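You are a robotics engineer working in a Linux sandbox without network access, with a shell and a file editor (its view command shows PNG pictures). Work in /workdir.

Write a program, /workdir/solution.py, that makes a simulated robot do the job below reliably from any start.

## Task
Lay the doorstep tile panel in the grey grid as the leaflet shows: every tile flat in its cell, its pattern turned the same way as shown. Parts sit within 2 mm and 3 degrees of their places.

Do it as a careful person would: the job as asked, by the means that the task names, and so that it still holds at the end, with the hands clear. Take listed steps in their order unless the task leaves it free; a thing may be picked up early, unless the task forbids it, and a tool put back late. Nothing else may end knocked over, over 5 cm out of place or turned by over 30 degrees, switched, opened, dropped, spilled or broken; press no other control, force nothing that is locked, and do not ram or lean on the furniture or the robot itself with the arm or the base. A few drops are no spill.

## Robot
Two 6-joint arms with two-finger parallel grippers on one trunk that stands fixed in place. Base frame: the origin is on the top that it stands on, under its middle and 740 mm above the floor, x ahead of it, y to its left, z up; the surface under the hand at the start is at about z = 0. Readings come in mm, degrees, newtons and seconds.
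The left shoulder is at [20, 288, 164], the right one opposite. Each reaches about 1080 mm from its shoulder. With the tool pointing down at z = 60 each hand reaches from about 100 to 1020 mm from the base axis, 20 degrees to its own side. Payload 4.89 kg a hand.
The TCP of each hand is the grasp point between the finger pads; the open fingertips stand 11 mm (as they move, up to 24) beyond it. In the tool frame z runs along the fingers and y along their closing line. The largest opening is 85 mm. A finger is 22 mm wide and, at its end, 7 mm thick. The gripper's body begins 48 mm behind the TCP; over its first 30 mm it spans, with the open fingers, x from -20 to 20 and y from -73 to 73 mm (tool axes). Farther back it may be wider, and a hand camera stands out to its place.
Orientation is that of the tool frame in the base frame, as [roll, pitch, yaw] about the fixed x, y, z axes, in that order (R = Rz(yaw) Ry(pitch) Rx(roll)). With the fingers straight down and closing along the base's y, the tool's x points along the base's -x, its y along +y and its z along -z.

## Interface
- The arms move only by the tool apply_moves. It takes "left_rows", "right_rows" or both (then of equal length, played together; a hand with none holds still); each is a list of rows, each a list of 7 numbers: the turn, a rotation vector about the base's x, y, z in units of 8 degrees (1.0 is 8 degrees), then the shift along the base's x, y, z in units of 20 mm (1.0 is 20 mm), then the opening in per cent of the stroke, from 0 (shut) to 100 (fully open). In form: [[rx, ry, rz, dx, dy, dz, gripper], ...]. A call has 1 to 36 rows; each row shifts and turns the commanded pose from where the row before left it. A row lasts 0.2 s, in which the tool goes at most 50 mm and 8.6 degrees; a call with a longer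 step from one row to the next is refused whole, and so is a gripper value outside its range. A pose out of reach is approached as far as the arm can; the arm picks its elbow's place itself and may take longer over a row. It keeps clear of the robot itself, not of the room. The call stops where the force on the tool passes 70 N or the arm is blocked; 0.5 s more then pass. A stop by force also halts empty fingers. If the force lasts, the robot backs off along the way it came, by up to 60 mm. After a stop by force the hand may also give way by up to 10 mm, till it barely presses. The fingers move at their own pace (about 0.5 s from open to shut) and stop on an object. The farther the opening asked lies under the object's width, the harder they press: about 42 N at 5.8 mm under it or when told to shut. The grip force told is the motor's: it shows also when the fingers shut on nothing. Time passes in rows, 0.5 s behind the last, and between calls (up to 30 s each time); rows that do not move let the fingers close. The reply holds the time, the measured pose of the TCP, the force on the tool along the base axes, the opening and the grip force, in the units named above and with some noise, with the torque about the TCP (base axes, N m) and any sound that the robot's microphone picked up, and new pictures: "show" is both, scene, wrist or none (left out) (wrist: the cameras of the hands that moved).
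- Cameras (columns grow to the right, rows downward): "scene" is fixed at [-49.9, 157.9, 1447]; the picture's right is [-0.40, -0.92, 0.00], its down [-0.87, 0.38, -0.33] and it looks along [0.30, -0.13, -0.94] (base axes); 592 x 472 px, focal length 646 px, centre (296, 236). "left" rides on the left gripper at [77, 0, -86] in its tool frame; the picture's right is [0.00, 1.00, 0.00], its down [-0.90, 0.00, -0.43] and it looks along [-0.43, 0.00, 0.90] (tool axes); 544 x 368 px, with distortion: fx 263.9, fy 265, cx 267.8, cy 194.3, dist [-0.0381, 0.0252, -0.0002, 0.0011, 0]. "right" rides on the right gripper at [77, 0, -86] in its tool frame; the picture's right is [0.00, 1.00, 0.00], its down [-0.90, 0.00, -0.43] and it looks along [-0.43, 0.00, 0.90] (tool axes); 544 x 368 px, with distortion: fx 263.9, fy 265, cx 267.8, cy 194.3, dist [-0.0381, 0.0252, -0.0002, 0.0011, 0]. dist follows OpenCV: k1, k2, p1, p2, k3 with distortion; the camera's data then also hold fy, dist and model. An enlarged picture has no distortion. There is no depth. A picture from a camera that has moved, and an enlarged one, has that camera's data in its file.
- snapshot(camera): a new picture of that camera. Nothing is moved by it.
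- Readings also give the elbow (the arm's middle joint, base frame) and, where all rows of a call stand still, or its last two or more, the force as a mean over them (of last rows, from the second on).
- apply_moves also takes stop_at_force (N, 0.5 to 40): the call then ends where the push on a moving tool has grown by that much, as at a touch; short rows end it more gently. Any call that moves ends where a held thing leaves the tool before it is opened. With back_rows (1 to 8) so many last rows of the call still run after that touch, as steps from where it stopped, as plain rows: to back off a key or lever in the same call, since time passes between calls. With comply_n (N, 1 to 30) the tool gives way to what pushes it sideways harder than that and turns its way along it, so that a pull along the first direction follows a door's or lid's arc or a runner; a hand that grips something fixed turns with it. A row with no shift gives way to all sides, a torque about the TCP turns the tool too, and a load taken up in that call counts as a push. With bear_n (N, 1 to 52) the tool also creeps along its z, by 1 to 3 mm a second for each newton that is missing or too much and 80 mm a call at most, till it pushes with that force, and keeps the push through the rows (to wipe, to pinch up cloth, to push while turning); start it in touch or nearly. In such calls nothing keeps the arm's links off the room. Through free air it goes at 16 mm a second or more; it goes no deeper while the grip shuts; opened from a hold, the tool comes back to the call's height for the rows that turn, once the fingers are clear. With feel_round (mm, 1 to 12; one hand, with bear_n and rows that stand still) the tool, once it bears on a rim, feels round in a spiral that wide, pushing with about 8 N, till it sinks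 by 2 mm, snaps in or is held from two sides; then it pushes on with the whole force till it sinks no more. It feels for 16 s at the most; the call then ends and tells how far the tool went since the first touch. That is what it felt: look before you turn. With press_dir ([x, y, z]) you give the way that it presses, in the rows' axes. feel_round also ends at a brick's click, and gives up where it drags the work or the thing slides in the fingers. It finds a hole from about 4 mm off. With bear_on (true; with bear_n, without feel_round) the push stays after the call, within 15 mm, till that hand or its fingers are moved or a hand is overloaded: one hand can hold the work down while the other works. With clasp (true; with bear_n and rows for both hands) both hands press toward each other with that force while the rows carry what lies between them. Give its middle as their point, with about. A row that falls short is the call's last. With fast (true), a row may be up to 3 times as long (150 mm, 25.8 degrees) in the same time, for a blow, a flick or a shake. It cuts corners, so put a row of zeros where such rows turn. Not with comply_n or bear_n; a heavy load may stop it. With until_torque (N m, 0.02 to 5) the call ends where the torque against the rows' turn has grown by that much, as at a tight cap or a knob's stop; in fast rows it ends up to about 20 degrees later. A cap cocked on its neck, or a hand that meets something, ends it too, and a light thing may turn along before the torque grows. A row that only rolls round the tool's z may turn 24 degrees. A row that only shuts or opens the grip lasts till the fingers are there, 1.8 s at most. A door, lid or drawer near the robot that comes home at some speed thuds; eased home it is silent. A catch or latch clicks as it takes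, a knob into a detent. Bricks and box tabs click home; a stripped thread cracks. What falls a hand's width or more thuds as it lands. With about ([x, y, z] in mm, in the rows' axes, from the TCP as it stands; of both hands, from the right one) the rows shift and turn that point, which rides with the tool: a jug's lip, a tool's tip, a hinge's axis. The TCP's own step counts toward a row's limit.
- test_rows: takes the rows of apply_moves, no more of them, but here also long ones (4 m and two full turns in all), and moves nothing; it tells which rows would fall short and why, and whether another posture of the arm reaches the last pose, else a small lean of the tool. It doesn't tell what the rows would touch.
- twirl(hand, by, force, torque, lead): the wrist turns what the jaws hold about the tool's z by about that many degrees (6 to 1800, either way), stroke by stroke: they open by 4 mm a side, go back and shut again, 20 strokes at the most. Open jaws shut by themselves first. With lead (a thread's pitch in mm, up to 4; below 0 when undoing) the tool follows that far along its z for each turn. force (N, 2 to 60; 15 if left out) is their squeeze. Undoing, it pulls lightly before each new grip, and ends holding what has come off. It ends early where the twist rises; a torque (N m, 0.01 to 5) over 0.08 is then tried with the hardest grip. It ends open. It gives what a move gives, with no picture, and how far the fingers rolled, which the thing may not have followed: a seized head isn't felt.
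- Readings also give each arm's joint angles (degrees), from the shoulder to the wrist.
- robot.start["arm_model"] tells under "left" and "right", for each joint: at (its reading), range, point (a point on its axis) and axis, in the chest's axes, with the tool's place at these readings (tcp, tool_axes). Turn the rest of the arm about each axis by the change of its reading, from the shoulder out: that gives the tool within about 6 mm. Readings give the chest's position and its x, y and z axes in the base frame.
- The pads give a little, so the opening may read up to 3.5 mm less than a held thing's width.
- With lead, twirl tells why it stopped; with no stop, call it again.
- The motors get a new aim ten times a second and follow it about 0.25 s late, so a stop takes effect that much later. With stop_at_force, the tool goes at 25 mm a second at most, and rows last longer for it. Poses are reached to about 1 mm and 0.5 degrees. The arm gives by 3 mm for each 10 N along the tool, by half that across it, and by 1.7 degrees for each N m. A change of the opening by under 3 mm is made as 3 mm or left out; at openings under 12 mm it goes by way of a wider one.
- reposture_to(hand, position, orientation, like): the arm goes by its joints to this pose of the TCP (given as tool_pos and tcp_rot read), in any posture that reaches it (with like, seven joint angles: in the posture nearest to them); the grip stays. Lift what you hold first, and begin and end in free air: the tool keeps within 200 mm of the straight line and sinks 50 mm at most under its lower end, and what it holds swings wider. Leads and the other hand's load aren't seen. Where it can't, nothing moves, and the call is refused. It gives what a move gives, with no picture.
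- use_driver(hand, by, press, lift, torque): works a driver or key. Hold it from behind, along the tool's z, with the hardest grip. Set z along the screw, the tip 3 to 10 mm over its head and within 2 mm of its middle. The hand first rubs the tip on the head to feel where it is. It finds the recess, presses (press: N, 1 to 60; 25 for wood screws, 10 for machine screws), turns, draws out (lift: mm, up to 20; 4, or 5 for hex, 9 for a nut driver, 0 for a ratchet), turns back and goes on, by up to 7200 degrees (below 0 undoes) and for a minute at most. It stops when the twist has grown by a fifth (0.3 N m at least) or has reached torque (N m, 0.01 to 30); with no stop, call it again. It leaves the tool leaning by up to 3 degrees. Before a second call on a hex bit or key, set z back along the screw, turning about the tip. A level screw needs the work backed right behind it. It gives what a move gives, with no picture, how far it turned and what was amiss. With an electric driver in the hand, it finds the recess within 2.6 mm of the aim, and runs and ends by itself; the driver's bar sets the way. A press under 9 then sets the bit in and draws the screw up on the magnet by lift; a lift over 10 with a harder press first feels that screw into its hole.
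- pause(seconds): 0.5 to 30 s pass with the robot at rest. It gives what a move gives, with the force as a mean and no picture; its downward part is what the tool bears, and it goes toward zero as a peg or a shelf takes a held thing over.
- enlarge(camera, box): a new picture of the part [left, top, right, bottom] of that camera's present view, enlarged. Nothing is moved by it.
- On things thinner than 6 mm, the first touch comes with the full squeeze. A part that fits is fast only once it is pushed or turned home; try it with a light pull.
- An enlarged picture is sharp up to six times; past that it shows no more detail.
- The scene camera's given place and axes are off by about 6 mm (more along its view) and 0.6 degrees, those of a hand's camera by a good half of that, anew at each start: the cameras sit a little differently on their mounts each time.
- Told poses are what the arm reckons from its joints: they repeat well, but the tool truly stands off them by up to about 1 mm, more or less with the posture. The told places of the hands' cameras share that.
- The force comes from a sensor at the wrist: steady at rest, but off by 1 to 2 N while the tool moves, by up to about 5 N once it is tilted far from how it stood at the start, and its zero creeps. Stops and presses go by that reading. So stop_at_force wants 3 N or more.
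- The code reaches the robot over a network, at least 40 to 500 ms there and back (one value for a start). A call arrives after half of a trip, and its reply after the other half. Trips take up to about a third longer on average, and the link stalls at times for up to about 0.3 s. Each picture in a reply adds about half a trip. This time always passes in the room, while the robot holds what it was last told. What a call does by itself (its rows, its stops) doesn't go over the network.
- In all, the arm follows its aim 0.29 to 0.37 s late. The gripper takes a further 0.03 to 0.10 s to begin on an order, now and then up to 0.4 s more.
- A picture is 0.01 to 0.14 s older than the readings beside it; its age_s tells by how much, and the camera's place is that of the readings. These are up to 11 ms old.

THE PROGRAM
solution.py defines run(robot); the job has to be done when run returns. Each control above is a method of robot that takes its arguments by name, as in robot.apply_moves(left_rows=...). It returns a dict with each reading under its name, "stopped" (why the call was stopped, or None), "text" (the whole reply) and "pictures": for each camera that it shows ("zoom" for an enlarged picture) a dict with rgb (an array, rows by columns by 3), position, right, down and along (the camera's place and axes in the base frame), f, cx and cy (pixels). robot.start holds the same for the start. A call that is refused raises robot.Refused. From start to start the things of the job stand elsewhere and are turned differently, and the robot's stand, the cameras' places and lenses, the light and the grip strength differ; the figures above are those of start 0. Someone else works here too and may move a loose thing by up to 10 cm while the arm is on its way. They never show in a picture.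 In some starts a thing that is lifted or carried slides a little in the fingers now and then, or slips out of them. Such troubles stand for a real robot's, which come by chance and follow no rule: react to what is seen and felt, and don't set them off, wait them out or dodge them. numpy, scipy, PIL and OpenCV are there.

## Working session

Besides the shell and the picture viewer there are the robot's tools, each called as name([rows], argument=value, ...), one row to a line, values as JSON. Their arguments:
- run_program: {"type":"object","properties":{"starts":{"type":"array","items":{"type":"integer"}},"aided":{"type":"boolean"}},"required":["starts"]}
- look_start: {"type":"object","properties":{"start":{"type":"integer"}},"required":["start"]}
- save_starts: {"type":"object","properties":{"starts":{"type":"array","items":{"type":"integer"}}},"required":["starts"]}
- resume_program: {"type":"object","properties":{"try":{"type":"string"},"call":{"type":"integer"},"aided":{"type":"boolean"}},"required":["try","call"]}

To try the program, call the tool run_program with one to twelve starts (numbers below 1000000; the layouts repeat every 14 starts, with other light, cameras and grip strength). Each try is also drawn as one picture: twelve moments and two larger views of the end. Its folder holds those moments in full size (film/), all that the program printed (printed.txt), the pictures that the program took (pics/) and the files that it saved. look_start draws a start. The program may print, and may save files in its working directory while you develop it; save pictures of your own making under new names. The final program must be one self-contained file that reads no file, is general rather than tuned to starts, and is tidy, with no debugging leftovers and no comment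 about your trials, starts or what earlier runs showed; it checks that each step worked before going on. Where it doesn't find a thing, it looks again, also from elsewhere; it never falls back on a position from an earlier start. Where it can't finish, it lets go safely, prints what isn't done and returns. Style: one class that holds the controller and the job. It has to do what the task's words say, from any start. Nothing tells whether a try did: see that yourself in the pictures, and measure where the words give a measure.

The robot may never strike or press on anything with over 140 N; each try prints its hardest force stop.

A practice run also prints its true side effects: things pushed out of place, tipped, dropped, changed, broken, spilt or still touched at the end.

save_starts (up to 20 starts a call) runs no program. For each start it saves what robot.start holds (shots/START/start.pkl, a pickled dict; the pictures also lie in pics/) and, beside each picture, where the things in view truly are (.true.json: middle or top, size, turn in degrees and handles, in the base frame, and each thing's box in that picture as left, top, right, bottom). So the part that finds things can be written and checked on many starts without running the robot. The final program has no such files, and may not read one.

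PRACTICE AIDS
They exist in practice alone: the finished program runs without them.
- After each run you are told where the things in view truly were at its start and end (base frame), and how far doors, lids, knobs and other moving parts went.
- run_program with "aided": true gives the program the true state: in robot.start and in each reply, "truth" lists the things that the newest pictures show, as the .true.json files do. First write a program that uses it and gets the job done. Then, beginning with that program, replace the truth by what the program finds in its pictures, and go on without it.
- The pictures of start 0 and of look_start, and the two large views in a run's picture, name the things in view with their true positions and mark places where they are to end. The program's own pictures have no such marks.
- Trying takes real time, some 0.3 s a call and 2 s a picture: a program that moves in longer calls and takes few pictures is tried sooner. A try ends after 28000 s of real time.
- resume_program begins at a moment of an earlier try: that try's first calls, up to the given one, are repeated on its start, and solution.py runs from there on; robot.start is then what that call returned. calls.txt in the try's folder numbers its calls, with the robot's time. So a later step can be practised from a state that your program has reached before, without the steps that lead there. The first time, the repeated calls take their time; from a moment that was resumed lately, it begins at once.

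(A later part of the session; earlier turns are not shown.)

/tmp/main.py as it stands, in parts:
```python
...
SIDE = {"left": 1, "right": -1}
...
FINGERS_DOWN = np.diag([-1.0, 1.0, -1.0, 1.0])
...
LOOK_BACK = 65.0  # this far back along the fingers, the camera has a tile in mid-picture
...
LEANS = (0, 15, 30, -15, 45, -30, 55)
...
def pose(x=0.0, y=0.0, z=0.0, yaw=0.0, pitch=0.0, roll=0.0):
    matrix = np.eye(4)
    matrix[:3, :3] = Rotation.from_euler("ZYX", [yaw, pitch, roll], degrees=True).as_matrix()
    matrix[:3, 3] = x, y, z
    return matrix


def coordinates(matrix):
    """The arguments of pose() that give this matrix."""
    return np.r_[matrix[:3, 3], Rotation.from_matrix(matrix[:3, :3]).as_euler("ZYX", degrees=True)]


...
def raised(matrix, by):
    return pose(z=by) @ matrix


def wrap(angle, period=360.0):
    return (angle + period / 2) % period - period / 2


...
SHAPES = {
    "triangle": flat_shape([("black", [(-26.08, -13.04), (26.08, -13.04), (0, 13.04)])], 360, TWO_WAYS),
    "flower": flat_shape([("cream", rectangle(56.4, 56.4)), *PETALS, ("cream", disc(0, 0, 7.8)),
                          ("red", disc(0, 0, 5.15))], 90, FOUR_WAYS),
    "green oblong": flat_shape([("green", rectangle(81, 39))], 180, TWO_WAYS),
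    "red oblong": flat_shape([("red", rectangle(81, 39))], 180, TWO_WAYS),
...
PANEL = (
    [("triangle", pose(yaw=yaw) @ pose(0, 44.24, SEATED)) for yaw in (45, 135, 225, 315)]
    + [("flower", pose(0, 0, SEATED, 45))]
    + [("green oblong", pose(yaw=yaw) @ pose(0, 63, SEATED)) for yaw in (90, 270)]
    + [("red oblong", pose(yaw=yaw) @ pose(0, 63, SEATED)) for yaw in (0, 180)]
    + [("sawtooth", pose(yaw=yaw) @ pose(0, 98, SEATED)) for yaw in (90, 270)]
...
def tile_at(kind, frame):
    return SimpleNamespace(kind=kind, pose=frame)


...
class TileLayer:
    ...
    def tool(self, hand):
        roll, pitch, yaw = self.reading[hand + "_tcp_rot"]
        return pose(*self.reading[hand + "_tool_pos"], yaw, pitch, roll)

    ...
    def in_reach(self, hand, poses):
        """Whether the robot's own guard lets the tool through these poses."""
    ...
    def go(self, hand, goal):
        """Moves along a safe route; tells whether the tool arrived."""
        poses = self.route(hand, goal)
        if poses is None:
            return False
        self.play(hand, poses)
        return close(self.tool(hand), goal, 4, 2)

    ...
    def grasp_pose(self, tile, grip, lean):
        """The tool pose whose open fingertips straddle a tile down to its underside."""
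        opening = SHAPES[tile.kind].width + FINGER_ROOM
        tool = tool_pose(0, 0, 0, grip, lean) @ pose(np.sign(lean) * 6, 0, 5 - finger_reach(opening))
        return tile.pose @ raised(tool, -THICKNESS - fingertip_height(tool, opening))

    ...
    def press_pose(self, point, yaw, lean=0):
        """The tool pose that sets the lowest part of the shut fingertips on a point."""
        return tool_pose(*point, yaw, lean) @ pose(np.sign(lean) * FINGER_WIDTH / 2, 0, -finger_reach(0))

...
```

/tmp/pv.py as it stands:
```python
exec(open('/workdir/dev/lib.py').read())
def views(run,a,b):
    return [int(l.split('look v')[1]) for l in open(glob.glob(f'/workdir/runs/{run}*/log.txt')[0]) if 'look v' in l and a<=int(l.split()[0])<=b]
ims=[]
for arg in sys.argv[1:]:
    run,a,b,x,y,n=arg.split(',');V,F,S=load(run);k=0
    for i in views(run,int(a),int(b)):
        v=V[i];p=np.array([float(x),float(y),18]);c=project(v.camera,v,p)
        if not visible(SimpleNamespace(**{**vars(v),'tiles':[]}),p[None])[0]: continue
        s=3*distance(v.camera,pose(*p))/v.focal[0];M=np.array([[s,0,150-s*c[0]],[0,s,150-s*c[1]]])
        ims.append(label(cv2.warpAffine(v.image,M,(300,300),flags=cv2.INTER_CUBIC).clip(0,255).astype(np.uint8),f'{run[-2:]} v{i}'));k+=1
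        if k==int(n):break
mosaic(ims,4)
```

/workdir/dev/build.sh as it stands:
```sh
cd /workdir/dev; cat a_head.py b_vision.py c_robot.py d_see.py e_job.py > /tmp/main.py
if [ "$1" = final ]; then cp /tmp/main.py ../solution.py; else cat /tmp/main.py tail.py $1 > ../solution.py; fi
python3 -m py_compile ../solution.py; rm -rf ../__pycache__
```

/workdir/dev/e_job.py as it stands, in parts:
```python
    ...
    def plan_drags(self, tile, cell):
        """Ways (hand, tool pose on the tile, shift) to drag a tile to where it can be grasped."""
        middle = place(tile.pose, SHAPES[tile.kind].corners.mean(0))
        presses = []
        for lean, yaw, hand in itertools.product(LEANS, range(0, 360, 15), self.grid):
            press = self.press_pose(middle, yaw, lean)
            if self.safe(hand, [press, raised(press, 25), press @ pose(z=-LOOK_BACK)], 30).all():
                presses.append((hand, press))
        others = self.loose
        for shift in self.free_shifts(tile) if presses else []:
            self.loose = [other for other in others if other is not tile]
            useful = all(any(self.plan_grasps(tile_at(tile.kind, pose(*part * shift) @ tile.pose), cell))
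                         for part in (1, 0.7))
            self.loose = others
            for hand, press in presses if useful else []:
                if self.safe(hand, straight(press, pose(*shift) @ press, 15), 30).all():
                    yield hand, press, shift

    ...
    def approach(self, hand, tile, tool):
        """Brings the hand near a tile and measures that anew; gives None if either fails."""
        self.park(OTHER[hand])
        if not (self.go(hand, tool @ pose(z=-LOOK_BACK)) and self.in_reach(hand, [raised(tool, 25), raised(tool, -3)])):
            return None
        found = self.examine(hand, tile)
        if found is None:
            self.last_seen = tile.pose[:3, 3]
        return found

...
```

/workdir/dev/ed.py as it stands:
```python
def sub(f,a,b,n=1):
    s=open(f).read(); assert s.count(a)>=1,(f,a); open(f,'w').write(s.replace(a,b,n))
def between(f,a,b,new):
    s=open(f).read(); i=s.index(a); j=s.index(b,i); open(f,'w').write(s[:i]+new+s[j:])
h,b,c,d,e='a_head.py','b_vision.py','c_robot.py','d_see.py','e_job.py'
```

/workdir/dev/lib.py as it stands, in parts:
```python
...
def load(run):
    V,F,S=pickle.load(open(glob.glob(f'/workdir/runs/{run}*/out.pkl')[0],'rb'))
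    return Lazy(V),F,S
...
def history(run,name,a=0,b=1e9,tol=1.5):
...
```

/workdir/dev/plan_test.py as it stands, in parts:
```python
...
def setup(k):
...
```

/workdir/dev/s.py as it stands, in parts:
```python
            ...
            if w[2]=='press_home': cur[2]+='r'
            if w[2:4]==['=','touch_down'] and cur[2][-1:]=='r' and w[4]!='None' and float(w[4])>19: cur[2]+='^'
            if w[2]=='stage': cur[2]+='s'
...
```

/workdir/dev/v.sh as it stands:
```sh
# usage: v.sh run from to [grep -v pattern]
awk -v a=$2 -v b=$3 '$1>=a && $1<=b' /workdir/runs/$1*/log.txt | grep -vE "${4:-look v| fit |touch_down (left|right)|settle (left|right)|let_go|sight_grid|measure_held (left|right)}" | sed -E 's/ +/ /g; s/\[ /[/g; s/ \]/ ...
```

```bash
cd /workdir/dev; cat > /tmp/e1.py <<'E'
exec(open('ed.py').read())
between(e,'        presses = []\n        for lean, yaw, hand','        others = self.loose','''        presses = []
        for lean, yaw, hand in itertools.product((*LEANS, 60), range(0, 360, 15), self.grid):
            press = self.press_pose(middle, yaw, lean)
            press[:2, 3] -= press[:2, 2] * SHAPES[tile.kind].width / 4  # toward the near edge
            room = self.room(hand, [press, raised(press, 25), press @ pose(z=-LOOK_BACK)], 30).min()
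            if room > 0:
                presses.append((abs(lean) / 20 - min(room, 15) + 2 * self.random.random(), hand, press))
        presses.sort(key=lambda option: option[0])
''')
sub(e,'for hand, press in presses if useful','for _, hand, press in presses if useful')
sub(e,'''        if not (self.go(hand, tool @ pose(z=-LOOK_BACK)) and self.in_reach(hand, [raised(tool, 25), raised(tool, -3)])):
''','''        descent = [raised(tool, height) for height in (25, 4, -3)]
        if not (self.go(hand, tool @ pose(z=-LOOK_BACK)) and self.in_reach(hand, descent)):
''')
E
python3 /tmp/e1.py && sh build.sh; python3 plan_test.py 7 8 10 13; sed -i 's/float(w\[4\])>19: /float(w[4])>19 and lastrub: /; s/^        if cur:$/        if w[2] in("rub","pick","stage"): lastrub=w[2]=="rub"\n        if cur:/' s.py
```

```text
7 trian:30 | trian[124, 507] DRAG left [60. 60.] [ 93. -25.] 2s | green:15 | sawto:30 | fan:30
8 trian:45 | trian[76, 308] DRAG left [-75.  60.] [93. 25.] 2s | sawto:15
10 flowe:15 | green:30 | red o:30 | sawto:45
13 trian:15 | trian[126, 15] DRAG right [-15.  15.] [23.  6.] 0s | red o:15 | sawto:15 | sawto:30 | fan:15
```

run_program(starts=[44,46,48,52,49,50], aided=true)

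```text
start 44: the program ran to its end; ended at 1795 s after 1146 calls; force stops 0; side effects: none; picture: runs/018_start44/film.png
truly, at the start (base frame, mm): flower tile middle [201.0, -390.0, 6.0], turned -58.0 degrees; black triangle tile middle [153.0, -41.0, 6.0], turned -76.0 degrees; black triangle tile middle [167.0, 56.0, 6.0], turned -127.0 degrees; black triangle tile middle [422.0, -274.0, 6.0], turned 174.0 degrees; black triangle tile middle [236.0, -293.0, 6.0], turned -94.0 degrees; green oblong tile middle [93.0, -142.0, 6.0], turned 26.0 degrees; red oblong tile middle [509.0, -446.0, 6.0], turned -171.0 degrees; green oblong tile middle [255.0, 354.0, 6.0], turned -158.0 degrees; blue fan tile middle [467.0, -87.0, 6.0], turned 64.0 degrees; blue fan tile middle [581.0, 185.0, 6.0], turned 165.0 degrees; blue fan tile middle [31.0, -231.0, 6.0], turned -58.0 degrees; blue fan tile middle [480.0, -165.0, 6.0], turned 52.0 degrees; sawtooth border tile middle [329.0, -500.0, 6.0], turned 84.0 degrees; sawtooth border tile middle [243.0, 186.0, 6.0], turned -121.0 degrees; leaflet middle [636.0, -84.0, 133.0], turned -90.0 degrees
truly, at the end (base frame, mm): flower tile middle [201.0, -390.0, 6.0], turned -58.0 degrees; black triangle tile middle [298.0, -133.0, 12.0], turned -180.0 degrees; black triangle tile middle [343.0, -88.0, 12.0], turned 0.0 degrees; black triangle tile middle [343.0, -132.0, 12.0], turned -90.0 degrees; black triangle tile middle [208.0, -50.0, 1.0], turned -95.0 degrees; red oblong tile middle [326.0, 78.0, 6.0], turned 14.0 degrees; green oblong tile middle [93.0, -142.0, 6.0], turned 26.0 degrees; red oblong tile middle [509.0, -446.0, 6.0], turned -171.0 degrees; green oblong tile middle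 [255.0, 354.0, 6.0], turned -158.0 degrees; blue fan tile middle [467.0, -87.0, 6.0], turned 64.0 degrees; blue fan tile middle [581.0, 185.0, 6.0], turned 165.0 degrees; blue fan tile middle [31.0, -231.0, 6.0], turned -58.0 degrees; blue fan tile middle [480.0, -165.0, 6.0], turned 52.0 degrees; sawtooth border tile middle [329.0, -500.0, 6.0], turned 84.0 degrees; sawtooth border tile middle [243.0, 186.0, 6.0], turned -121.0 degrees
Not laid: triangle, flower, green oblong, green oblong, red oblong, red oblong, sawtooth, sawtooth, fan, fan, fan, fan

start 46: the program ran to its end; ended at 1058 s after 721 calls; force stops 0; side effects: none; picture: runs/018_start46/film.png
truly, at the start (base frame, mm): flower tile middle [267.0, -330.0, 6.0], turned -89.0 degrees; black triangle tile middle [249.0, 52.0, 6.0], turned 63.0 degrees; black triangle tile middle [109.0, 61.0, 6.0], turned -9.0 degrees; black triangle tile middle [320.0, -505.0, 6.0], turned 50.0 degrees; black triangle tile middle [463.0, -191.0, 6.0], turned -57.0 degrees; red oblong tile middle [453.0, 116.0, 6.0], turned 103.0 degrees; green oblong tile middle [163.0, -53.0, 6.0], turned 121.0 degrees; red oblong tile middle [139.0, -199.0, 6.0], turned -82.0 degrees; green oblong tile middle [295.0, 137.0, 6.0], turned -12.0 degrees; blue fan tile middle [225.0, 336.0, 6.0], turned 124.0 degrees; blue fan tile middle [373.0, 244.0, 6.0], turned -21.0 degrees; blue fan tile middle [473.0, -504.0, 6.0], turned -36.0 degrees; blue fan tile middle [470.0, 11.0, 6.0], turned -32.0 degrees; sawtooth border tile middle [234.0, -568.0, 6.0], turned -86.0 degrees; sawtooth border tile middle [172.0, 224.0, 6.0], turned -111.0 degrees; leaflet middle [626.0, -42.0, 133.0], turned -95.0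 degrees
truly, at the end (base frame, mm): flower tile middle [320.0, -110.0, 12.0], turned -45.0 degrees; black triangle tile middle [297.0, -133.0, 12.0], turned -179.0 degrees; black triangle tile middle [297.0, -87.0, 12.0], turned 89.0 degrees; black triangle tile middle [343.0, -87.0, 12.0], turned -1.0 degrees; black triangle tile middle [343.0, -133.0, 12.0], turned -90.0 degrees; red oblong tile middle [257.0, -110.0, 12.0], turned 90.0 degrees; green oblong tile middle [320.0, -47.0, 12.0], turned -180.0 degrees; red oblong tile middle [383.0, -110.0, 12.0], turned -90.0 degrees; green oblong tile middle [320.0, -173.0, 12.0], turned 0.0 degrees; blue fan tile middle [383.0, -47.0, 12.0], turned 0.0 degrees; blue fan tile middle [257.0, -173.0, 12.0], turned -180.0 degrees; blue fan tile middle [383.0, -173.0, 12.0], turned -90.0 degrees; blue fan tile middle [257.0, -47.0, 12.0], turned 90.0 degrees; sawtooth border tile middle [320.0, -208.0, 12.0], turned -90.0 degrees; sawtooth border tile middle [320.0, -12.0, 12.0], turned 90.0 degrees

start 48: the program ran to its end; ended at 1008 s after 698 calls; force stops 0; side effects: none; picture: runs/018_start48/film.png
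truly, at the start (base frame, mm): flower tile middle [232.0, -285.0, 6.0], turned 13.0 degrees; black triangle tile middle [503.0, -10.0, 6.0], turned 129.0 degrees; black triangle tile middle [355.0, 56.0, 6.0], turned -68.0 degrees; black triangle tile middle [159.0, -219.0, 6.0], turned 10.0 degrees; black triangle tile middle [407.0, -384.0, 6.0], turned -47.0 degrees; red oblong tile middle [346.0, 323.0, 6.0], turned -111.0 degrees; green oblong tile middle [314.0, -474.0, 6.0], turned -12.0 degrees; red oblong tile middle [512.0, -405.0, 6.0], turned -136.0 degrees; green oblong tile middle [114.0, -108.0, 6.0], turned -158.0 degrees; blue fan tile middle [128.0, 229.0, 6.0], turned 96.0 degrees; blue fan tile middle [484.0, 155.0, 6.0], turned 93.0 degrees; blue fan tile middle [475.0, -151.0, 6.0], turned 122.0 degrees; sawtooth border tile middle [174.0, -531.0, 6.0], turned 17.0 degrees; sawtooth border tile middle [356.0, 179.0, 6.0], turned 167.0 degrees; leaflet middle [648.0, -116.0, 133.0], turned -88.0 degrees
truly, at the end (base frame, mm): flower tile middle [320.0, -110.0, 12.0], turned 45.0 degrees; black triangle tile middle [343.0, -87.0, 12.0], turned 0.0 degrees; black triangle tile middle [298.0, -133.0, 12.0], turned -180.0 degrees; black triangle tile middle [297.0, -87.0, 12.0], turned 89.0 degrees; black triangle tile middle [343.0, -132.0, 12.0], turned -90.0 degrees; red oblong tile middle [257.0, -110.0, 12.0], turned -90.0 degrees; green oblong tile middle [320.0, -47.0, 12.0], turned 0.0 degrees; red oblong tile middle [383.0, -110.0, 12.0], turned -90.0 degrees; green oblong tile middle [320.0, -173.0, 12.0], turned 179.0 degrees; blue fan tile middle [383.0, -173.0, 12.0], turned -90.0 degrees; blue fan tile middle [257.0, -173.0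, 12.0], turned 180.0 degrees; blue fan tile middle [383.0, -47.0, 12.0], turned 0.0 degrees; blue fan tile middle [257.0, -47.0, 12.0], turned 90.0 degrees; sawtooth border tile middle [320.0, -12.0, 12.0], turned 90.0 degrees; sawtooth border tile middle [320.0, -208.0, 12.0], turned -90.0 degrees

start 52: the program ran to its end; ended at 1067 s after 681 calls; force stops 0; side effects: none; picture: runs/018_start52/film.png
truly, at the start (base frame, mm): flower tile middle [84.0, -182.0, 6.0], turned -128.0 degrees; black triangle tile middle [230.0, -179.0, 6.0], turned 10.0 degrees; black triangle tile middle [244.0, 201.0, 6.0], turned 56.0 degrees; black triangle tile middle [320.0, -404.0, 6.0], turned -9.0 degrees; black triangle tile middle [368.0, -205.0, 6.0], turned -23.0 degrees; red oblong tile middle [220.0, 401.0, 6.0], turned -19.0 degrees; green oblong tile middle [105.0, -76.0, 6.0], turned -47.0 degrees; red oblong tile middle [425.0, -288.0, 6.0], turned -53.0 degrees; green oblong tile middle [428.0, 209.0, 6.0], turned -141.0 degrees; blue fan tile middle [477.0, -17.0, 6.0], turned -138.0 degrees; blue fan tile middle [451.0, 325.0, 6.0], turned 3.0 degrees; blue fan tile middle [542.0, -253.0, 6.0], turned -16.0 degrees; blue fan tile middle [328.0, 326.0, 6.0], turned -108.0 degrees; sawtooth border tile middle [409.0, -470.0, 6.0], turned 82.0 degrees; sawtooth border tile middle [191.0, 320.0, 6.0], turned 102.0 degrees; leaflet middle [640.0, 36.0, 133.0], turned -92.0 degrees
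truly, at the end (base frame, mm): flower tile middle [320.0, -10.0, 12.0], turned -135.0 degrees; black triangle tile middle [298.0, -33.0, 12.0], turned 180.0 degrees; black triangle tile middle [297.0, 12.0, 12.0], turned 90.0 degrees; black triangle tile middle [343.0, 13.0, 12.0], turned 0.0 degrees; black triangle tile middle [343.0, -32.0, 12.0], turned -90.0 degrees; red oblong tile middle [383.0, -10.0, 12.0], turned -90.0 degrees; green oblong tile middle [320.0, 53.0, 12.0], turned 0.0 degrees; red oblong tile middle [257.0, -10.0, 12.0], turned -90.0 degrees; green oblong tile middle [320.0, -73.0, 12.0], turned -180.0 degrees; blue fan tile middle [257.0, 53.0, 12.0], turned 90.0 degrees; blue fan tile middle [383.0, 53.0, 12.0], turned 0.0 degrees; blue fan tile middle [383.0, -73.0, 12.0], turned -90.0 degrees; blue fan tile middle [257.0, -73.0, 12.0], turned 180.0 degrees; sawtooth border tile middle [320.0, -108.0, 12.0], turned -90.0 degrees; sawtooth border tile middle [320.0, 88.0, 12.0], turned 90.0 degrees

start 49: the program ran to its end; ended at 1182 s after 836 calls; force stops 0; side effects: none; picture: runs/018_start49/film.png
truly, at the start (base frame, mm): black triangle tile middle [155.0, 251.0, 6.0], turned 138.0 degrees; black triangle tile middle [420.0, -321.0, 6.0], turned -60.0 degrees; black triangle tile middle [140.0, 71.0, 6.0], turned -87.0 degrees; red oblong tile middle [465.0, 190.0, 6.0], turned 79.0 degrees; green oblong tile middle [540.0, -170.0, 6.0], turned -2.0 degrees; red oblong tile middle [127.0, -26.0, 6.0], turned 28.0 degrees; green oblong tile middle [288.0, 301.0, 6.0], turned 66.0 degrees; blue fan tile middle [489.0, 102.0, 6.0], turned 172.0 degrees; blue fan tile middle [246.0, 390.0,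 6.0], turned -63.0 degrees; blue fan tile middle [475.0, 14.0, 6.0], turned 41.0 degrees; blue fan tile middle [502.0, 339.0, 6.0], turned -94.0 degrees; sawtooth border tile middle [232.0, -303.0, 6.0], turned -175.0 degrees; sawtooth border tile middle [408.0, 324.0, 6.0], turned 147.0 degrees; leaflet middle [636.0, 87.0, 133.0], turned -89.0 degrees
truly, at the end (base frame, mm): flower tile middle [320.0, 90.0, 12.0], turned 45.0 degrees; black triangle tile middle [343.0, 112.0, 12.0], turned 0.0 degrees; black triangle tile middle [297.0, 112.0, 12.0], turned 90.0 degrees; black triangle tile middle [342.0, 67.0, 12.0], turned -90.0 degrees; black triangle tile middle [298.0, 67.0, 12.0], turned -180.0 degrees; red oblong tile middle [257.0, 90.0, 12.0], turned 90.0 degrees; green oblong tile middle [320.0, 153.0, 12.0], turned 0.0 degrees; red oblong tile middle [383.0, 90.0, 12.0], turned 90.0 degrees; green oblong tile middle [320.0, 27.0, 12.0], turned 0.0 degrees; blue fan tile middle [257.0, 27.0, 12.0], turned 179.0 degrees; blue fan tile middle [383.0, 153.0, 12.0], turned 0.0 degrees; blue fan tile middle [257.0, 153.0, 12.0], turned 90.0 degrees; blue fan tile middle [383.0, 27.0, 12.0], turned -90.0 degrees; sawtooth border tile middle [320.0, 188.0, 12.0], turned 90.0 degrees; sawtooth border tile middle [320.0, -8.0, 12.0], turned -90.0 degrees

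start 50: the program ran to its end; ended at 985 s after 691 calls; force stops 0; side effects: none; picture: runs/018_start50/film.png
truly, at the start (base frame, mm): flower tile middle [444.0, -179.0, 6.0], turned 149.0 degrees; black triangle tile middle [167.0, 228.0, 6.0], turned 88.0 degrees; black triangle tile middle [468.0, 88.0, 6.0], turned 92.0 degrees; black triangle tile middle [193.0, 4.0, 6.0], turned 90.0 degrees; red oblong tile middle [117.0, 93.0, 6.0], turned 158.0 degrees; green oblong tile middle [233.0, -145.0, 6.0], turned -150.0 degrees; red oblong tile middle [273.0, -263.0, 6.0], turned 41.0 degrees; green oblong tile middle [330.0, 257.0, 6.0], turned 115.0 degrees; blue fan tile middle [474.0, 466.0, 6.0], turned -69.0 degrees; blue fan tile middle [172.0, 173.0, 6.0], turned -4.0 degrees; blue fan tile middle [466.0, -71.0, 6.0], turned 12.0 degrees; blue fan tile middle [444.0, 258.0, 6.0], turned -20.0 degrees; sawtooth border tile middle [354.0, -394.0, 6.0], turned 92.0 degrees; sawtooth border tile middle [255.0, 304.0, 6.0], turned 1.0 degrees; leaflet middle [637.0, 55.0, 133.0], turned -85.0 degrees
truly, at the end (base frame, mm): flower tile middle [320.0, 40.0, 12.0], turned 134.0 degrees; black triangle tile middle [343.0, 62.0, 12.0], turned 0.0 degrees; black triangle tile middle [297.0, 63.0, 12.0], turned 90.0 degrees; black triangle tile middle [343.0, 17.0, 12.0], turned -90.0 degrees; black triangle tile middle [297.0, 17.0, 12.0], turned -180.0 degrees; red oblong tile middle [257.0, 39.0, 12.0], turned 90.0 degrees; green oblong tile middle [320.0, 102.0, 12.0], turned 180.0 degrees; red oblong tile middle [383.0, 40.0, 12.0], turned 90.0 degrees; green oblong tile middle [320.0, -23.0, 12.0], turned 180.0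 degrees; blue fan tile middle [383.0, 103.0, 12.0], turned 0.0 degrees; blue fan tile middle [257.0, 103.0, 12.0], turned 90.0 degrees; blue fan tile middle [257.0, -23.0, 12.0], turned -180.0 degrees; blue fan tile middle [383.0, -23.0, 12.0], turned -90.0 degrees; sawtooth border tile middle [320.0, -58.0, 12.0], turned -90.0 degrees; sawtooth border tile middle [320.0, 138.0, 12.0], turned 90.0 degrees
```

```bash
cd /workdir/dev; python3 s.py 018_start44 018_start46 018_start48 018_start52 018_start49 018_start50; python3 -c "
exec(open('lib.py').read());history('018_start44','triangle')"; W=190 sh v.sh 018_start44 185 270 | grep -v "= settle\|= measure" | head -70
```

```text
018_start44 tri@190:pspIspIs FAIL check@232 tri@253:pIs!v13p0v15 FAIL check@490 tri@511:v13p0v15 FAIL check@740 tri@761:v15rBv14p0p0v15 FAIL check@1123
018_start46 saw@489:psp0pr check@681
018_start48 check@648 m
018_start52 tri@179:pr^r check@631 m
018_start49 tri@202:g4pspr gre@333:ps!vp!Ivpspr gre@417:gpr red@490:p!0vpr saw@539:p!Ivpspr check@786 m
018_start50 tri@207:gggpspr check@641 m
@9 v0 [153, -41, 6] -76; @9 v0 [167, 56, 6] -127; @9 v0 [422, -274, 6] 174; @9 v0 [236, -293, 6] -94; @116 v53 [298, -135, 30] -179; @120 v55 [297, -133, 20] -180; @126 v57 [298, -133, 12] -180; @145 v60 [342, -133, 30] -90; @149 v62 [342, -133, 21] -90; @155 v64 [343, -132, 12] -90; @174 v67 [342, -87, 29] 0; @178 v69 [343, -88, 19] 0; @183 v71 [343, -88, 12] 0; @208 v74 [323, -310, 6] -94; @222 v75 [364, -311, 6] -95; @235 v76 [364, -350, 6] -96; @266 v78 [294, -88, 29] 90; @275 v80 [208, -50, 1] -95; 
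 188 270.3 = touch_down 17.4 [348.7 -80.9 41.6 -44.8 -0.2 0.1] 
 190 274.2 = rub 17.4 [348.4 -81.1 106.8 -45.2 0.1 -0.1] 
 190 274.2 = press_home True [348.4 -81.1 106.8 -45.2 0.1 -0.1] 
 190 274.2 = bed_in True [348.4 -81.1 106.8 -45.2 0.1 -0.1] 
 190 274.2 = lay True 
 190 274.2 lay triangle [31.2 31.2 7 -45 0 0.]
 190 274.2 pick {triangle [243 -304.6 12 -138.7 0 0.]} [31.2 31.2 7 -45 0 0.] {hand=right way=[right, 180, 15] tool=[242 -305.5 24.4 41.2 15 0.] room=26 direct=False effort=2903.6}
 193 277.8 examine right {triangle [243 -304.6 12 -138.7 0 0.]}
 194 277.8 = examine {triangle [243.1 -303.3 12 -139.4 0 0.]} [255.3 -294.4 87 41.3 14.9 0.3] 
 196 282.5 = touch_down 0.1 [242.8 -304.2 24.7 40.6 15.3 -0.3] 
 199 287.4 = pick {hand=right way=[right, 180, 15] tool=[242.1 -304.2 24.4 40.6 15 -0.] room=26.8 direct=False effort=2424.4} [241.6 -304 50.6 40.7 15 0.3] 
 199 287.4 stage right [31.2 31.2 7 -45 0 0.]
 201 289.5 put_down right
 202 292.4 = touch_down 1.3 [329.6 -320.8 27.3 40.7 15 0.3] 
 204 296.1 = put_down [330.6 -320.1 12.1 -139.4 0 0.] [338.1 -313.4 90.9 40.7 15 0.4] 
 204 296.1 = stage None [338.1 -313.4 90.9 40.7 15 0.4] 
 204 296.1 pick {triangle [330.6 -320.1 12.1 -139.4 0 0.]} [31.2 31.2 7 -45 0 0.] {hand=right way=[right, 180, 0] tool=[330.6 -320.1 22.5 40.6 0 0.] room=25.1 direct=True effort=648.5}
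 207 297.9 examine right {triangle [330.6 -320.1 12.1 -139.4 0 0.]}
 208 297.9 = examine {triangle [330.3 -319.6 12 -139.2 0 0.]} [331.3 -320 86.9 40.6 0.1 -0.2] 
 210 302.6 = touch_down -0.2 [329.9 -319.1 22.2 41.2 0.2 -0.1] 
 213 307.5 = pick {hand=right way=[right, 180, 0] tool=[330.3 -319.6 22.3 40.7 0 0.] room=24.9 direct=True effort=635.3} [330.2 -319.5 55.2 40.7 -0.2 0.1] 
 213 307.5 insert right [31.2 31.2 7 -45 0 0.]
 213 307.5 = insert False [330.2 -319.5 55.2 40.7 -0.2 0.1] 
 213 307.5 stage right [31.2 31.2 7 -45 0 0.]
 215 309.3 put_down right
 216 312.1 = touch_down 9.6 [370.5 -320.4 33.5 40.7 -0.2 0.1] 
 218 315.8 = put_down [370.4 -320.3 13.6 -139.2 0 0.] [369.9 -320.2 98.2 40.7 -0.2 0.1] 
 218 315.8 = stage None [369.9 -320.2 98.2 40.7 -0.2 0.1] 
 218 315.8 pick {triangle [370.4 -320.3 13.6 -139.2 0 0.]} [31.2 31.2 7 -45 0 0.] {hand=right way=[right, 180, 0] tool=[370.4 -320.3 24 40.7 0 0.] room=57.2 direct=True effort=675.2}
 221 317.4 examine right {triangle [370.4 -320.3 13.6 -139.2 0 0.]}
 222 317.4 = examine {triangle [370.5 -321.2 12 -140.7 0 0.]} [371.3 -320.7 88.8 40.7 -0.2 0.1] 
 224 322 = touch_down 0 [370.7 -321.4 22.5 39.2 -0.2 -0.2] 
 227 326.8 = pick {hand=right way=[right, 180, 0] tool=[370.5 -321.2 22.3 39.2 0 0.] room=56.4 direct=True effort=676.6} [370.4 -321.4 54.9 39.2 0 0.2] 
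 227 326.8 insert right [31.2 31.2 7 -45 0 0.]
 227 326.8 = insert False [370.4 -321.4 54.9 39.2 0 0.2] 
 227 326.8 stage right [31.2 31.2 7 -45 0 0.]
 229 328.6 put_down right
 230 331.6 = touch_down 8.1 [370.6 -360.1 32 39.2 0 0.2] 
 232 335.3 = put_down [370.1 -359.9 12.2 -140.7 0 0.] [370.6 -360.2 96.9 39.2 0 0.2] 
 232 335.3 = stage None [370.6 -360.2 96.9 39.2 0 0.2] 
 232 335.3 = lay False 
 232 335.3 check_panel
 235 338.2 press_home right triangle [288 -142.3 18 135 -0.1 0] [288 -142.3 18 135 -0.1 0] 1.5
 235 338.2 rub right [289.5 -140.7 42.2 45 0 0.] [0 0 0.] 6 18.2
 239 344.9 = touch_down 17.5 [290.2 -140.6 41.7 45.1 -0.2 0.2] 
 241 348.6 = rub 17.5 [289.8 -141.3 106.7 45.1 -0.2 0.2] 
 241 348.6 = press_home True [289.8 -141.3 106.7 45.1 -0.2 0.2] 
 241 348.6 press_home right triangle [350.5 -142.2 17.8 -134.9 -0 -0.1] [350.5 -142.2 17.8 -134.9 -0 -0.1] 1.5
 241 348.6 rub right [349 -140.7 42 45 0 0.] [0 0 0.] 6 18.2
 245 355 = touch_down 17.3 [348.7 -140.6 41.5 45.1 0 -0.2] 
 247 358.7 = rub 17.3 [348.5 -140.5 106.5 44.7 0.1 0.2] 
 247 358.7 = press_home True [348.5 -140.5 106.5 44.7 0.1 0.2] 
 247 358.7 press_home right triangle [350.5 -79.6 17.9 -44.9 0.1 -0] [350.5 -79.6 17.9 -44.9 0.1 -0] 1.5
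 247 358.7 rub right [348.9 -81.2 42.1 45 0 0.] [0 0 0.] 6 18.2
 251 364.9 = touch_down 17.6 [349.2 -81 41.8 45.1 0 0.1] 
 253 368.6 = rub 17.6 [348.6 -81.2 106.5 45.1 0 0.1] 
 253 368.6 = press_home True [348.6 -81.2 106.5 45.1 0 0.1] 
 253 368.6 = check_panel None 
 253 368.6 lay triangle [31.2 31.2 7 -45 0 0.]
 253 368.6 pick {triangle [370.1 -359.9 12.2 -140.7 0 0.]} [31.2 31.2 7 -45 0 0.] {hand=right way=[right, 180, 0] tool=[370.1 -359.9 22.6 39.2 0 0.] room=48.1 direct=True effort=1022.6}
 256 371.4 examine right {triangle [370.1 -359.9 12.2 -140.7 0 0.]}
 257 371.4 = examine {triangle [370.4 -360.8 12 -140.6 0 0.]} [370.2 -360 87.4 39.2 -0.2 -0.2] 
 259 376.3 = touch_down 0 [371 -361.1 22.4 39.2 0 -0.1] 
 263 383.1 = pick {hand=right way=[right, 180, 0] tool=[370.4 -360.8 22.3 39.3 0 0.] room=48.1 direct=True effort=713.6} [370.8 -361 54.9 39.7 0.1 0.4] 
 263 383.1 insert right [31.2 31.2 7 -45 0 0.]
 268 390.9 = insert False [287 -79.4 64.9 -134.8 0.1 0.1] 
 268 390.9 stage right [31.2 31.2 7 -45 0 0.]
 270 390.9 STOP stopped in row 30 (right hand): the held thing left the tool; the commanded pose is now the measured one
 270 397.7 GO FAILED right [171.7 -38.5 55.4 -134.8 0 0.3] [212.7 -52.5 58.7 98 0.2 0.2] stopped in row 30 (right hand): the held thing left the tool; the commanded pose is now the measured 
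```

```bash
cd /workdir/dev; python3 /tmp/pv.py 018_start44,270,330,208,-50,8; python3 - <<'E'
exec(open('/workdir/dev/lib.py').read())
V,F,S=load('018_start44')
print([x for x in V.V[81].truth if 'tri' in x['name']])
E
grep -n "GO FAILED\|TEST" /workdir/runs/018_start44/log.txt | head -12 | cut -c1-220;  W=190 sh v.sh 018_start44 263 272 "xxx" | head -30
```

```text
[{'name': 'black triangle tile', 'centre': [298.0, -133.0, 12.0], 'size': [36.0, 36.0, 12.0], 'yaw': -180.0, 'tilt': 0, 'foot_top_z': [6.0, 18.0]}, {'name': 'black triangle tile', 'centre': [343.0, -88.0, 12.0], 'size': [36.0, 36.0, 12.0], 'yaw': 0.0, 'tilt': 0, 'foot_top_z': [6.0, 18.0]}, {'name': 'black triangle tile', 'centre': [343.0, -132.0, 12.0], 'size': [36.0, 36.0, 12.0], 'yaw': -90.0, 'tilt': 0, 'foot_top_z': [6.0, 18.0]}, {'name': 'black triangle tile', 'centre': [208.0, -50.0, 1.0], 'size': [36.0, 36.0, 12.0], 'yaw': -95.0, 'tilt': 90, 'foot_top_z': [-24.0, 26.0]}]
600: 270  397.7    GO FAILED right [ 171.79  -38.51   55.44 -134.8     0.06    0.39] [212.7 -52.5  58.7  98.    0.2   0.2] stopped in row 30 (right hand): the held thing left the tool; the commanded pose is now the measu
5912:1113 1741.2     GO FAILED left [ 274.6  -134.14  187.2   119.8     4.9     0.2 ] [ 318.  -109.3  182.2  119.8    4.9    0.2] None [-inf]
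 263 383.1 = pick {hand=right way=[right, 180, 0] tool=[370.4 -360.8 22.3 39.3 0 0.] room=48.1 direct=True effort=713.6} [370.8 -361 54.9 39.7 0.1 0.4] 
 263 383.1 insert right [31.2 31.2 7 -45 0 0.]
 265 388.8 sight_grid right
 266 388.8 look v78
 266 388.8 fit grid #220 sup 0.9 shown 0.5 [319.5 -110.1 11.2 90 0.1 0] d [0.7 -0.2 0.1 -0 0.1 -0]
 266 388.8 = sight_grid [319.5 -110.1 11.2 90 0.1 0] [287.1 -79.2 54.8 -134.8 0.1 0.1] 
 266 388.8 measure_held right
 267 388.8 look v79
 267 388.8 fit triangle #221 sup 1 shown 0.6 [285.2 -80.6 34.7 45.7 -0 0.2] d [-2.6 0.6 -0 0.8 -0 -0]
 267 388.8 = measure_held True [287.1 -79.2 54.8 -134.8 0.1 0.1] 
 268 390.9 = insert False [287 -79.4 64.9 -134.8 0.1 0.1] 
 268 390.9 stage right [31.2 31.2 7 -45 0 0.]
 270 390.9 STOP stopped in row 30 (right hand): the held thing left the tool; the commanded pose is now the measured one
 270 397.7 GO FAILED right [171.7 -38.5 55.4 -134.8 0 0.3] [212.7 -52.5 58.7 98 0.2 0.2] stopped in row 30 (right hand): the held thing left the tool; the commanded pose is now the measured 
 270 397.7 let_go right
 272 401.4 = let_go [212.6 -50.2 38.6 -81.4 -0.1 0.1] [212.7 -52.7 124.4 98 0.2 0.2] 
 272 401.4 = stage None [212.7 -52.7 124.4 98 0.2 0.2] 
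 272 401.4 survey right [212.6 -50.2 38.6] 240 [triangle] 0
```

View /tmp/a.png

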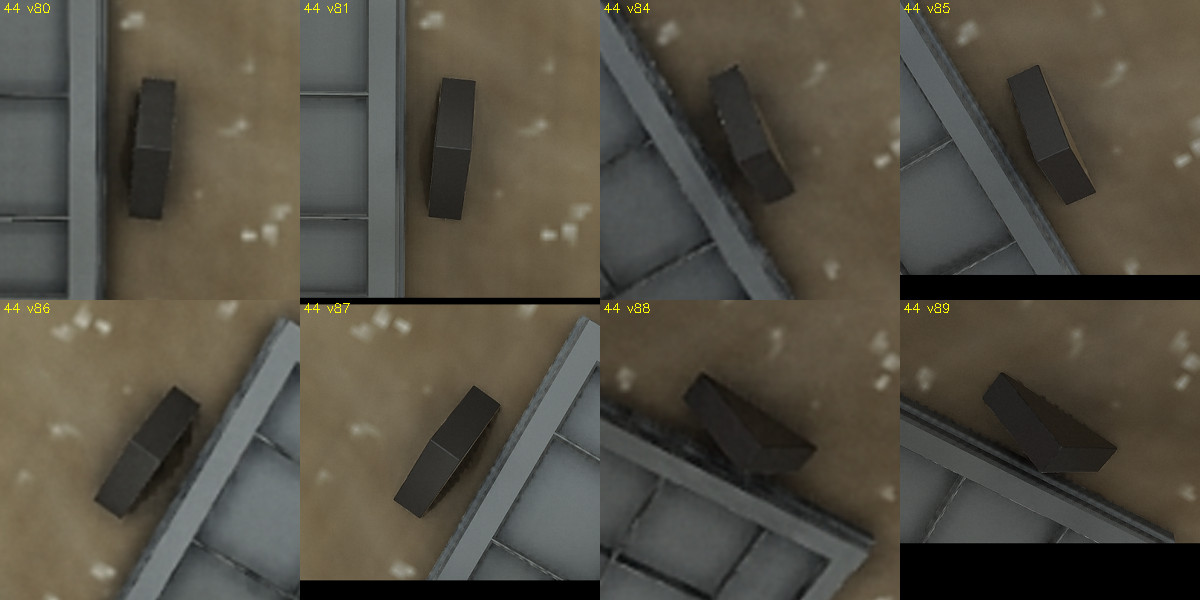

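```bash
cd /workdir/dev; cat > /tmp/p1.py <<'E'
exec(open('/workdir/dev/plan_test.py').read().split("if __name__")[0])
for k in (0,2,3,5,7):
    t=setup(k);t.loose=[];print('L',k,t.site[:2,3].round())
    for kind,cell in PANEL:
        o=[]
        for hand in SIDE:
            for grip in SHAPES[kind].grips:
                tile=tile_at(kind,t.site@cell);tool=raised(t.grasp_pose(tile,grip,0),10)
                r=t.room(hand,[tool,raised(tool,25),raised(tool,65)],SHAPES[kind].width+14)
                o.append(f"{hand[0]}{int(wrap(coordinates(tool@FINGERS_DOWN)[3]).round())}:{int(r.min().clip(-99,99))}")
        print('  ',kind[:5],(t.site@cell)[:2,3].round(),' '.join(o))
E
python3 /tmp/p1.py
```

```text
L 0 [320. -10.]
   trian [289. -41.] l135:-99 l-45:69 r135:69 r-45:69
   trian [351. -41.] l-135:69 l45:69 r-135:69 r45:69
   trian [351.  21.] l-45:69 l135:-99 r-45:69 r135:69
   trian [289.  21.] l45:69 l-135:69 r45:69 r-135:-99
   flowe [320. -10.] l135:-99 l-135:69 l-45:69 l45:69 r135:69 r-135:-99 r-45:69 r45:69
   green [320. -73.] l-180:69 l0:69 r-180:69 r0:69
   green [320.  53.] l0:69 l-180:69 r0:69 r-180:69
   red o [257. -10.] l90:69 l-90:69 r90:69 r-90:69
   red o [383. -10.] l-90:69 l90:69 r-90:69 r90:69
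   sawto [ 320. -108.] l-180:69 l0:69 r-180:69 r0:69
   sawto [320.  88.] l0:69 l-180:69 r0:69 r-180:69
   fan [257.  53.] l90:69 l-180:69 l-90:69 l0:69 r90:69 r-180:69 r-90:69 r0:69
   fan [257. -73.] l-180:69 l-90:69 l0:69 l90:51 r-180:69 r-90:69 r0:69 r90:69
   fan [383. -73.] l-90:69 l0:69 l90:69 l-180:69 r-90:69 r0:69 r90:69 r-180:69
   fan [383.  53.] l0:69 l90:69 l-180:69 l-90:69 r0:69 r90:69 r-180:69 r-90:69
L 2 [ 320. -108.]
   trian [ 289. -139.] l135:37 l-45:37 r135:69 r-45:69
   trian [ 351. -139.] l-135:69 l45:41 r-135:69 r45:69
   trian [351. -77.] l-45:69 l135:-99 r-45:69 r135:69
   trian [289. -77.] l45:59 l-135:69 r45:69 r-135:-99
   flowe [ 320. -108.] l135:-99 l-135:69 l-45:69 l45:45 r135:69 r-135:69 r-45:69 r45:69
   green [ 320. -171.] l-180:43 l0:28 r-180:69 r0:69
   green [320. -45.] l0:69 l-180:69 r0:69 r-180:69
   red o [ 257. -108.] l90:22 l-90:48 r90:69 r-90:69
   red o [ 383. -108.] l-90:69 l90:69 r-90:69 r90:69
   sawto [ 320. -206.] l-180:16 l0:-1 r-180:69 r0:69
   sawto [320. -10.] l0:69 l-180:69 r0:69 r-180:69
   fan [257. -45.] l90:69 l-180:69 l-90:69 l0:69 r90:69 r-180:69 r-90:69 r0:69
   fan [ 257. -171.] l-180:0 l-90:-2 l0:0 l90:-21 r-180:55 r-90:55 r0:55 r90:55
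   fan [ 383. -171.] l-90:69 l0:65 l90:69 l-180:69 r-90:69 r0:69 r90:69 r-180:69
   fan [383. -45.] l0:69 l90:69 l-180:69 l-90:69 r0:69 r90:69 r-180:69 r-90:69
L 3 [270.  40.]
   trian [239.   9.] l135:-99 l-45:69 r135:69 r-45:69
   trian [301.   9.] l-135:69 l45:69 r-135:-99 r45:69
   trian [301.  71.] l-45:69 l135:69 r-45:68 r135:69
   trian [239.  71.] l45:69 l-135:69 r45:69 r-135:69
   flowe [270.  40.] l135:-99 l-135:69 l-45:69 l45:69 r135:69 r-135:-99 r-45:69 r45:69
   green [270. -23.] l-180:69 l0:69 r-180:69 r0:69
   green [270. 103.] l0:69 l-180:69 r0:62 r-180:62
   red o [207.  40.] l90:54 l-90:54 r90:54 r-90:54
   red o [333.  40.] l-90:69 l90:69 r-90:69 r90:69
   sawto [270. -58.] l-180:69 l0:69 r-180:69 r0:69
   sawto [270. 138.] l0:69 l-180:69 r0:35 r-180:35
   fan [207. 103.] l90:69 l-180:69 l-90:69 l0:63 r90:35 r-180:37 r-90:4 r0:37
   fan [207. -23.] l-180:56 l-90:54 l0:26 l90:54 r-180:56 r-90:54 r0:26 r90:54
   fan [333. -23.] l-90:69 l0:69 l90:69 l-180:69 r-90:69 r0:69 r90:69 r-180:69
   fan [333. 103.] l0:69 l90:69 l-180:69 l-90:69 r0:69 r90:69 r-180:69 r-90:69
L 5 [320.  40.]
   trian [289.   9.] l135:-99 l-45:69 r135:69 r-45:69
   trian [351.   9.] l-135:69 l45:69 r-135:-99 r45:69
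   trian [351.  71.] l-45:69 l135:69 r-45:69 r135:69
   trian [289.  71.] l45:69 l-135:69 r45:69 r-135:-99
   flowe [320.  40.] l135:-99 l-135:69 l-45:69 l45:69 r135:69 r-135:-99 r-45:69 r45:69
   green [320. -23.] l-180:69 l0:69 r-180:69 r0:69
   green [320. 103.] l0:69 l-180:69 r0:69 r-180:69
   red o [257.  40.] l90:69 l-90:69 r90:69 r-90:69
   red o [383.  40.] l-90:69 l90:69 r-90:69 r90:69
   sawto [320. -58.] l-180:69 l0:69 r-180:69 r0:69
   sawto [320. 138.] l0:69 l-180:69 r0:58 r-180:69
   fan [257. 103.] l90:69 l-180:69 l-90:69 l0:69 r90:52 r-180:55 r-90:26 r0:55
   fan [257. -23.] l-180:69 l-90:69 l0:69 l90:69 r-180:69 r-90:69 r0:69 r90:69
   fan [383. -23.] l-90:69 l0:69 l90:69 l-180:69 r-90:69 r0:69 r90:69 r-180:69
   fan [383. 103.] l0:69 l90:69 l-180:69 l-90:69 r0:69 r90:69 r-180:69 r-90:69
L 7 [320.  90.]
   trian [289.  59.] l135:-99 l-45:69 r135:69 r-45:69
   trian [351.  59.] l-135:69 l45:69 r-135:-99 r45:69
   trian [351. 121.] l-45:69 l135:69 r-45:53 r135:69
   trian [289. 121.] l45:69 l-135:69 r45:52 r-135:52
   flowe [320.  90.] l135:69 l-135:69 l-45:69 l45:69 r135:69 r-135:-99 r-45:60 r45:69
   green [320.  27.] l-180:69 l0:69 r-180:69 r0:69
   green [320. 153.] l0:69 l-180:69 r0:45 r-180:58
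   red o [257.  90.] l90:69 l-90:69 r90:64 r-90:37
   red o [383.  90.] l-90:69 l90:69 r-90:69 r90:69
   sawto [320.  -8.] l-180:69 l0:69 r-180:69 r0:69
   sawto [320. 188.] l0:69 l-180:69 r0:13 r-180:29
   fan [257. 153.] l90:67 l-180:67 l-90:67 l0:67 r90:10 r-180:13 r-90:-11 r0:13
   fan [257.  27.] l-180:69 l-90:69 l0:69 l90:69 r-180:69 r-90:69 r0:69 r90:69
   fan [383.  27.] l-90:69 l0:69 l90:69 l-180:69 r-90:69 r0:69 r90:69 r-180:69
   fan [383. 153.] l0:69 l90:69 l-180:69 l-90:69 r0:69 r90:69 r-180:69 r-90:69
```

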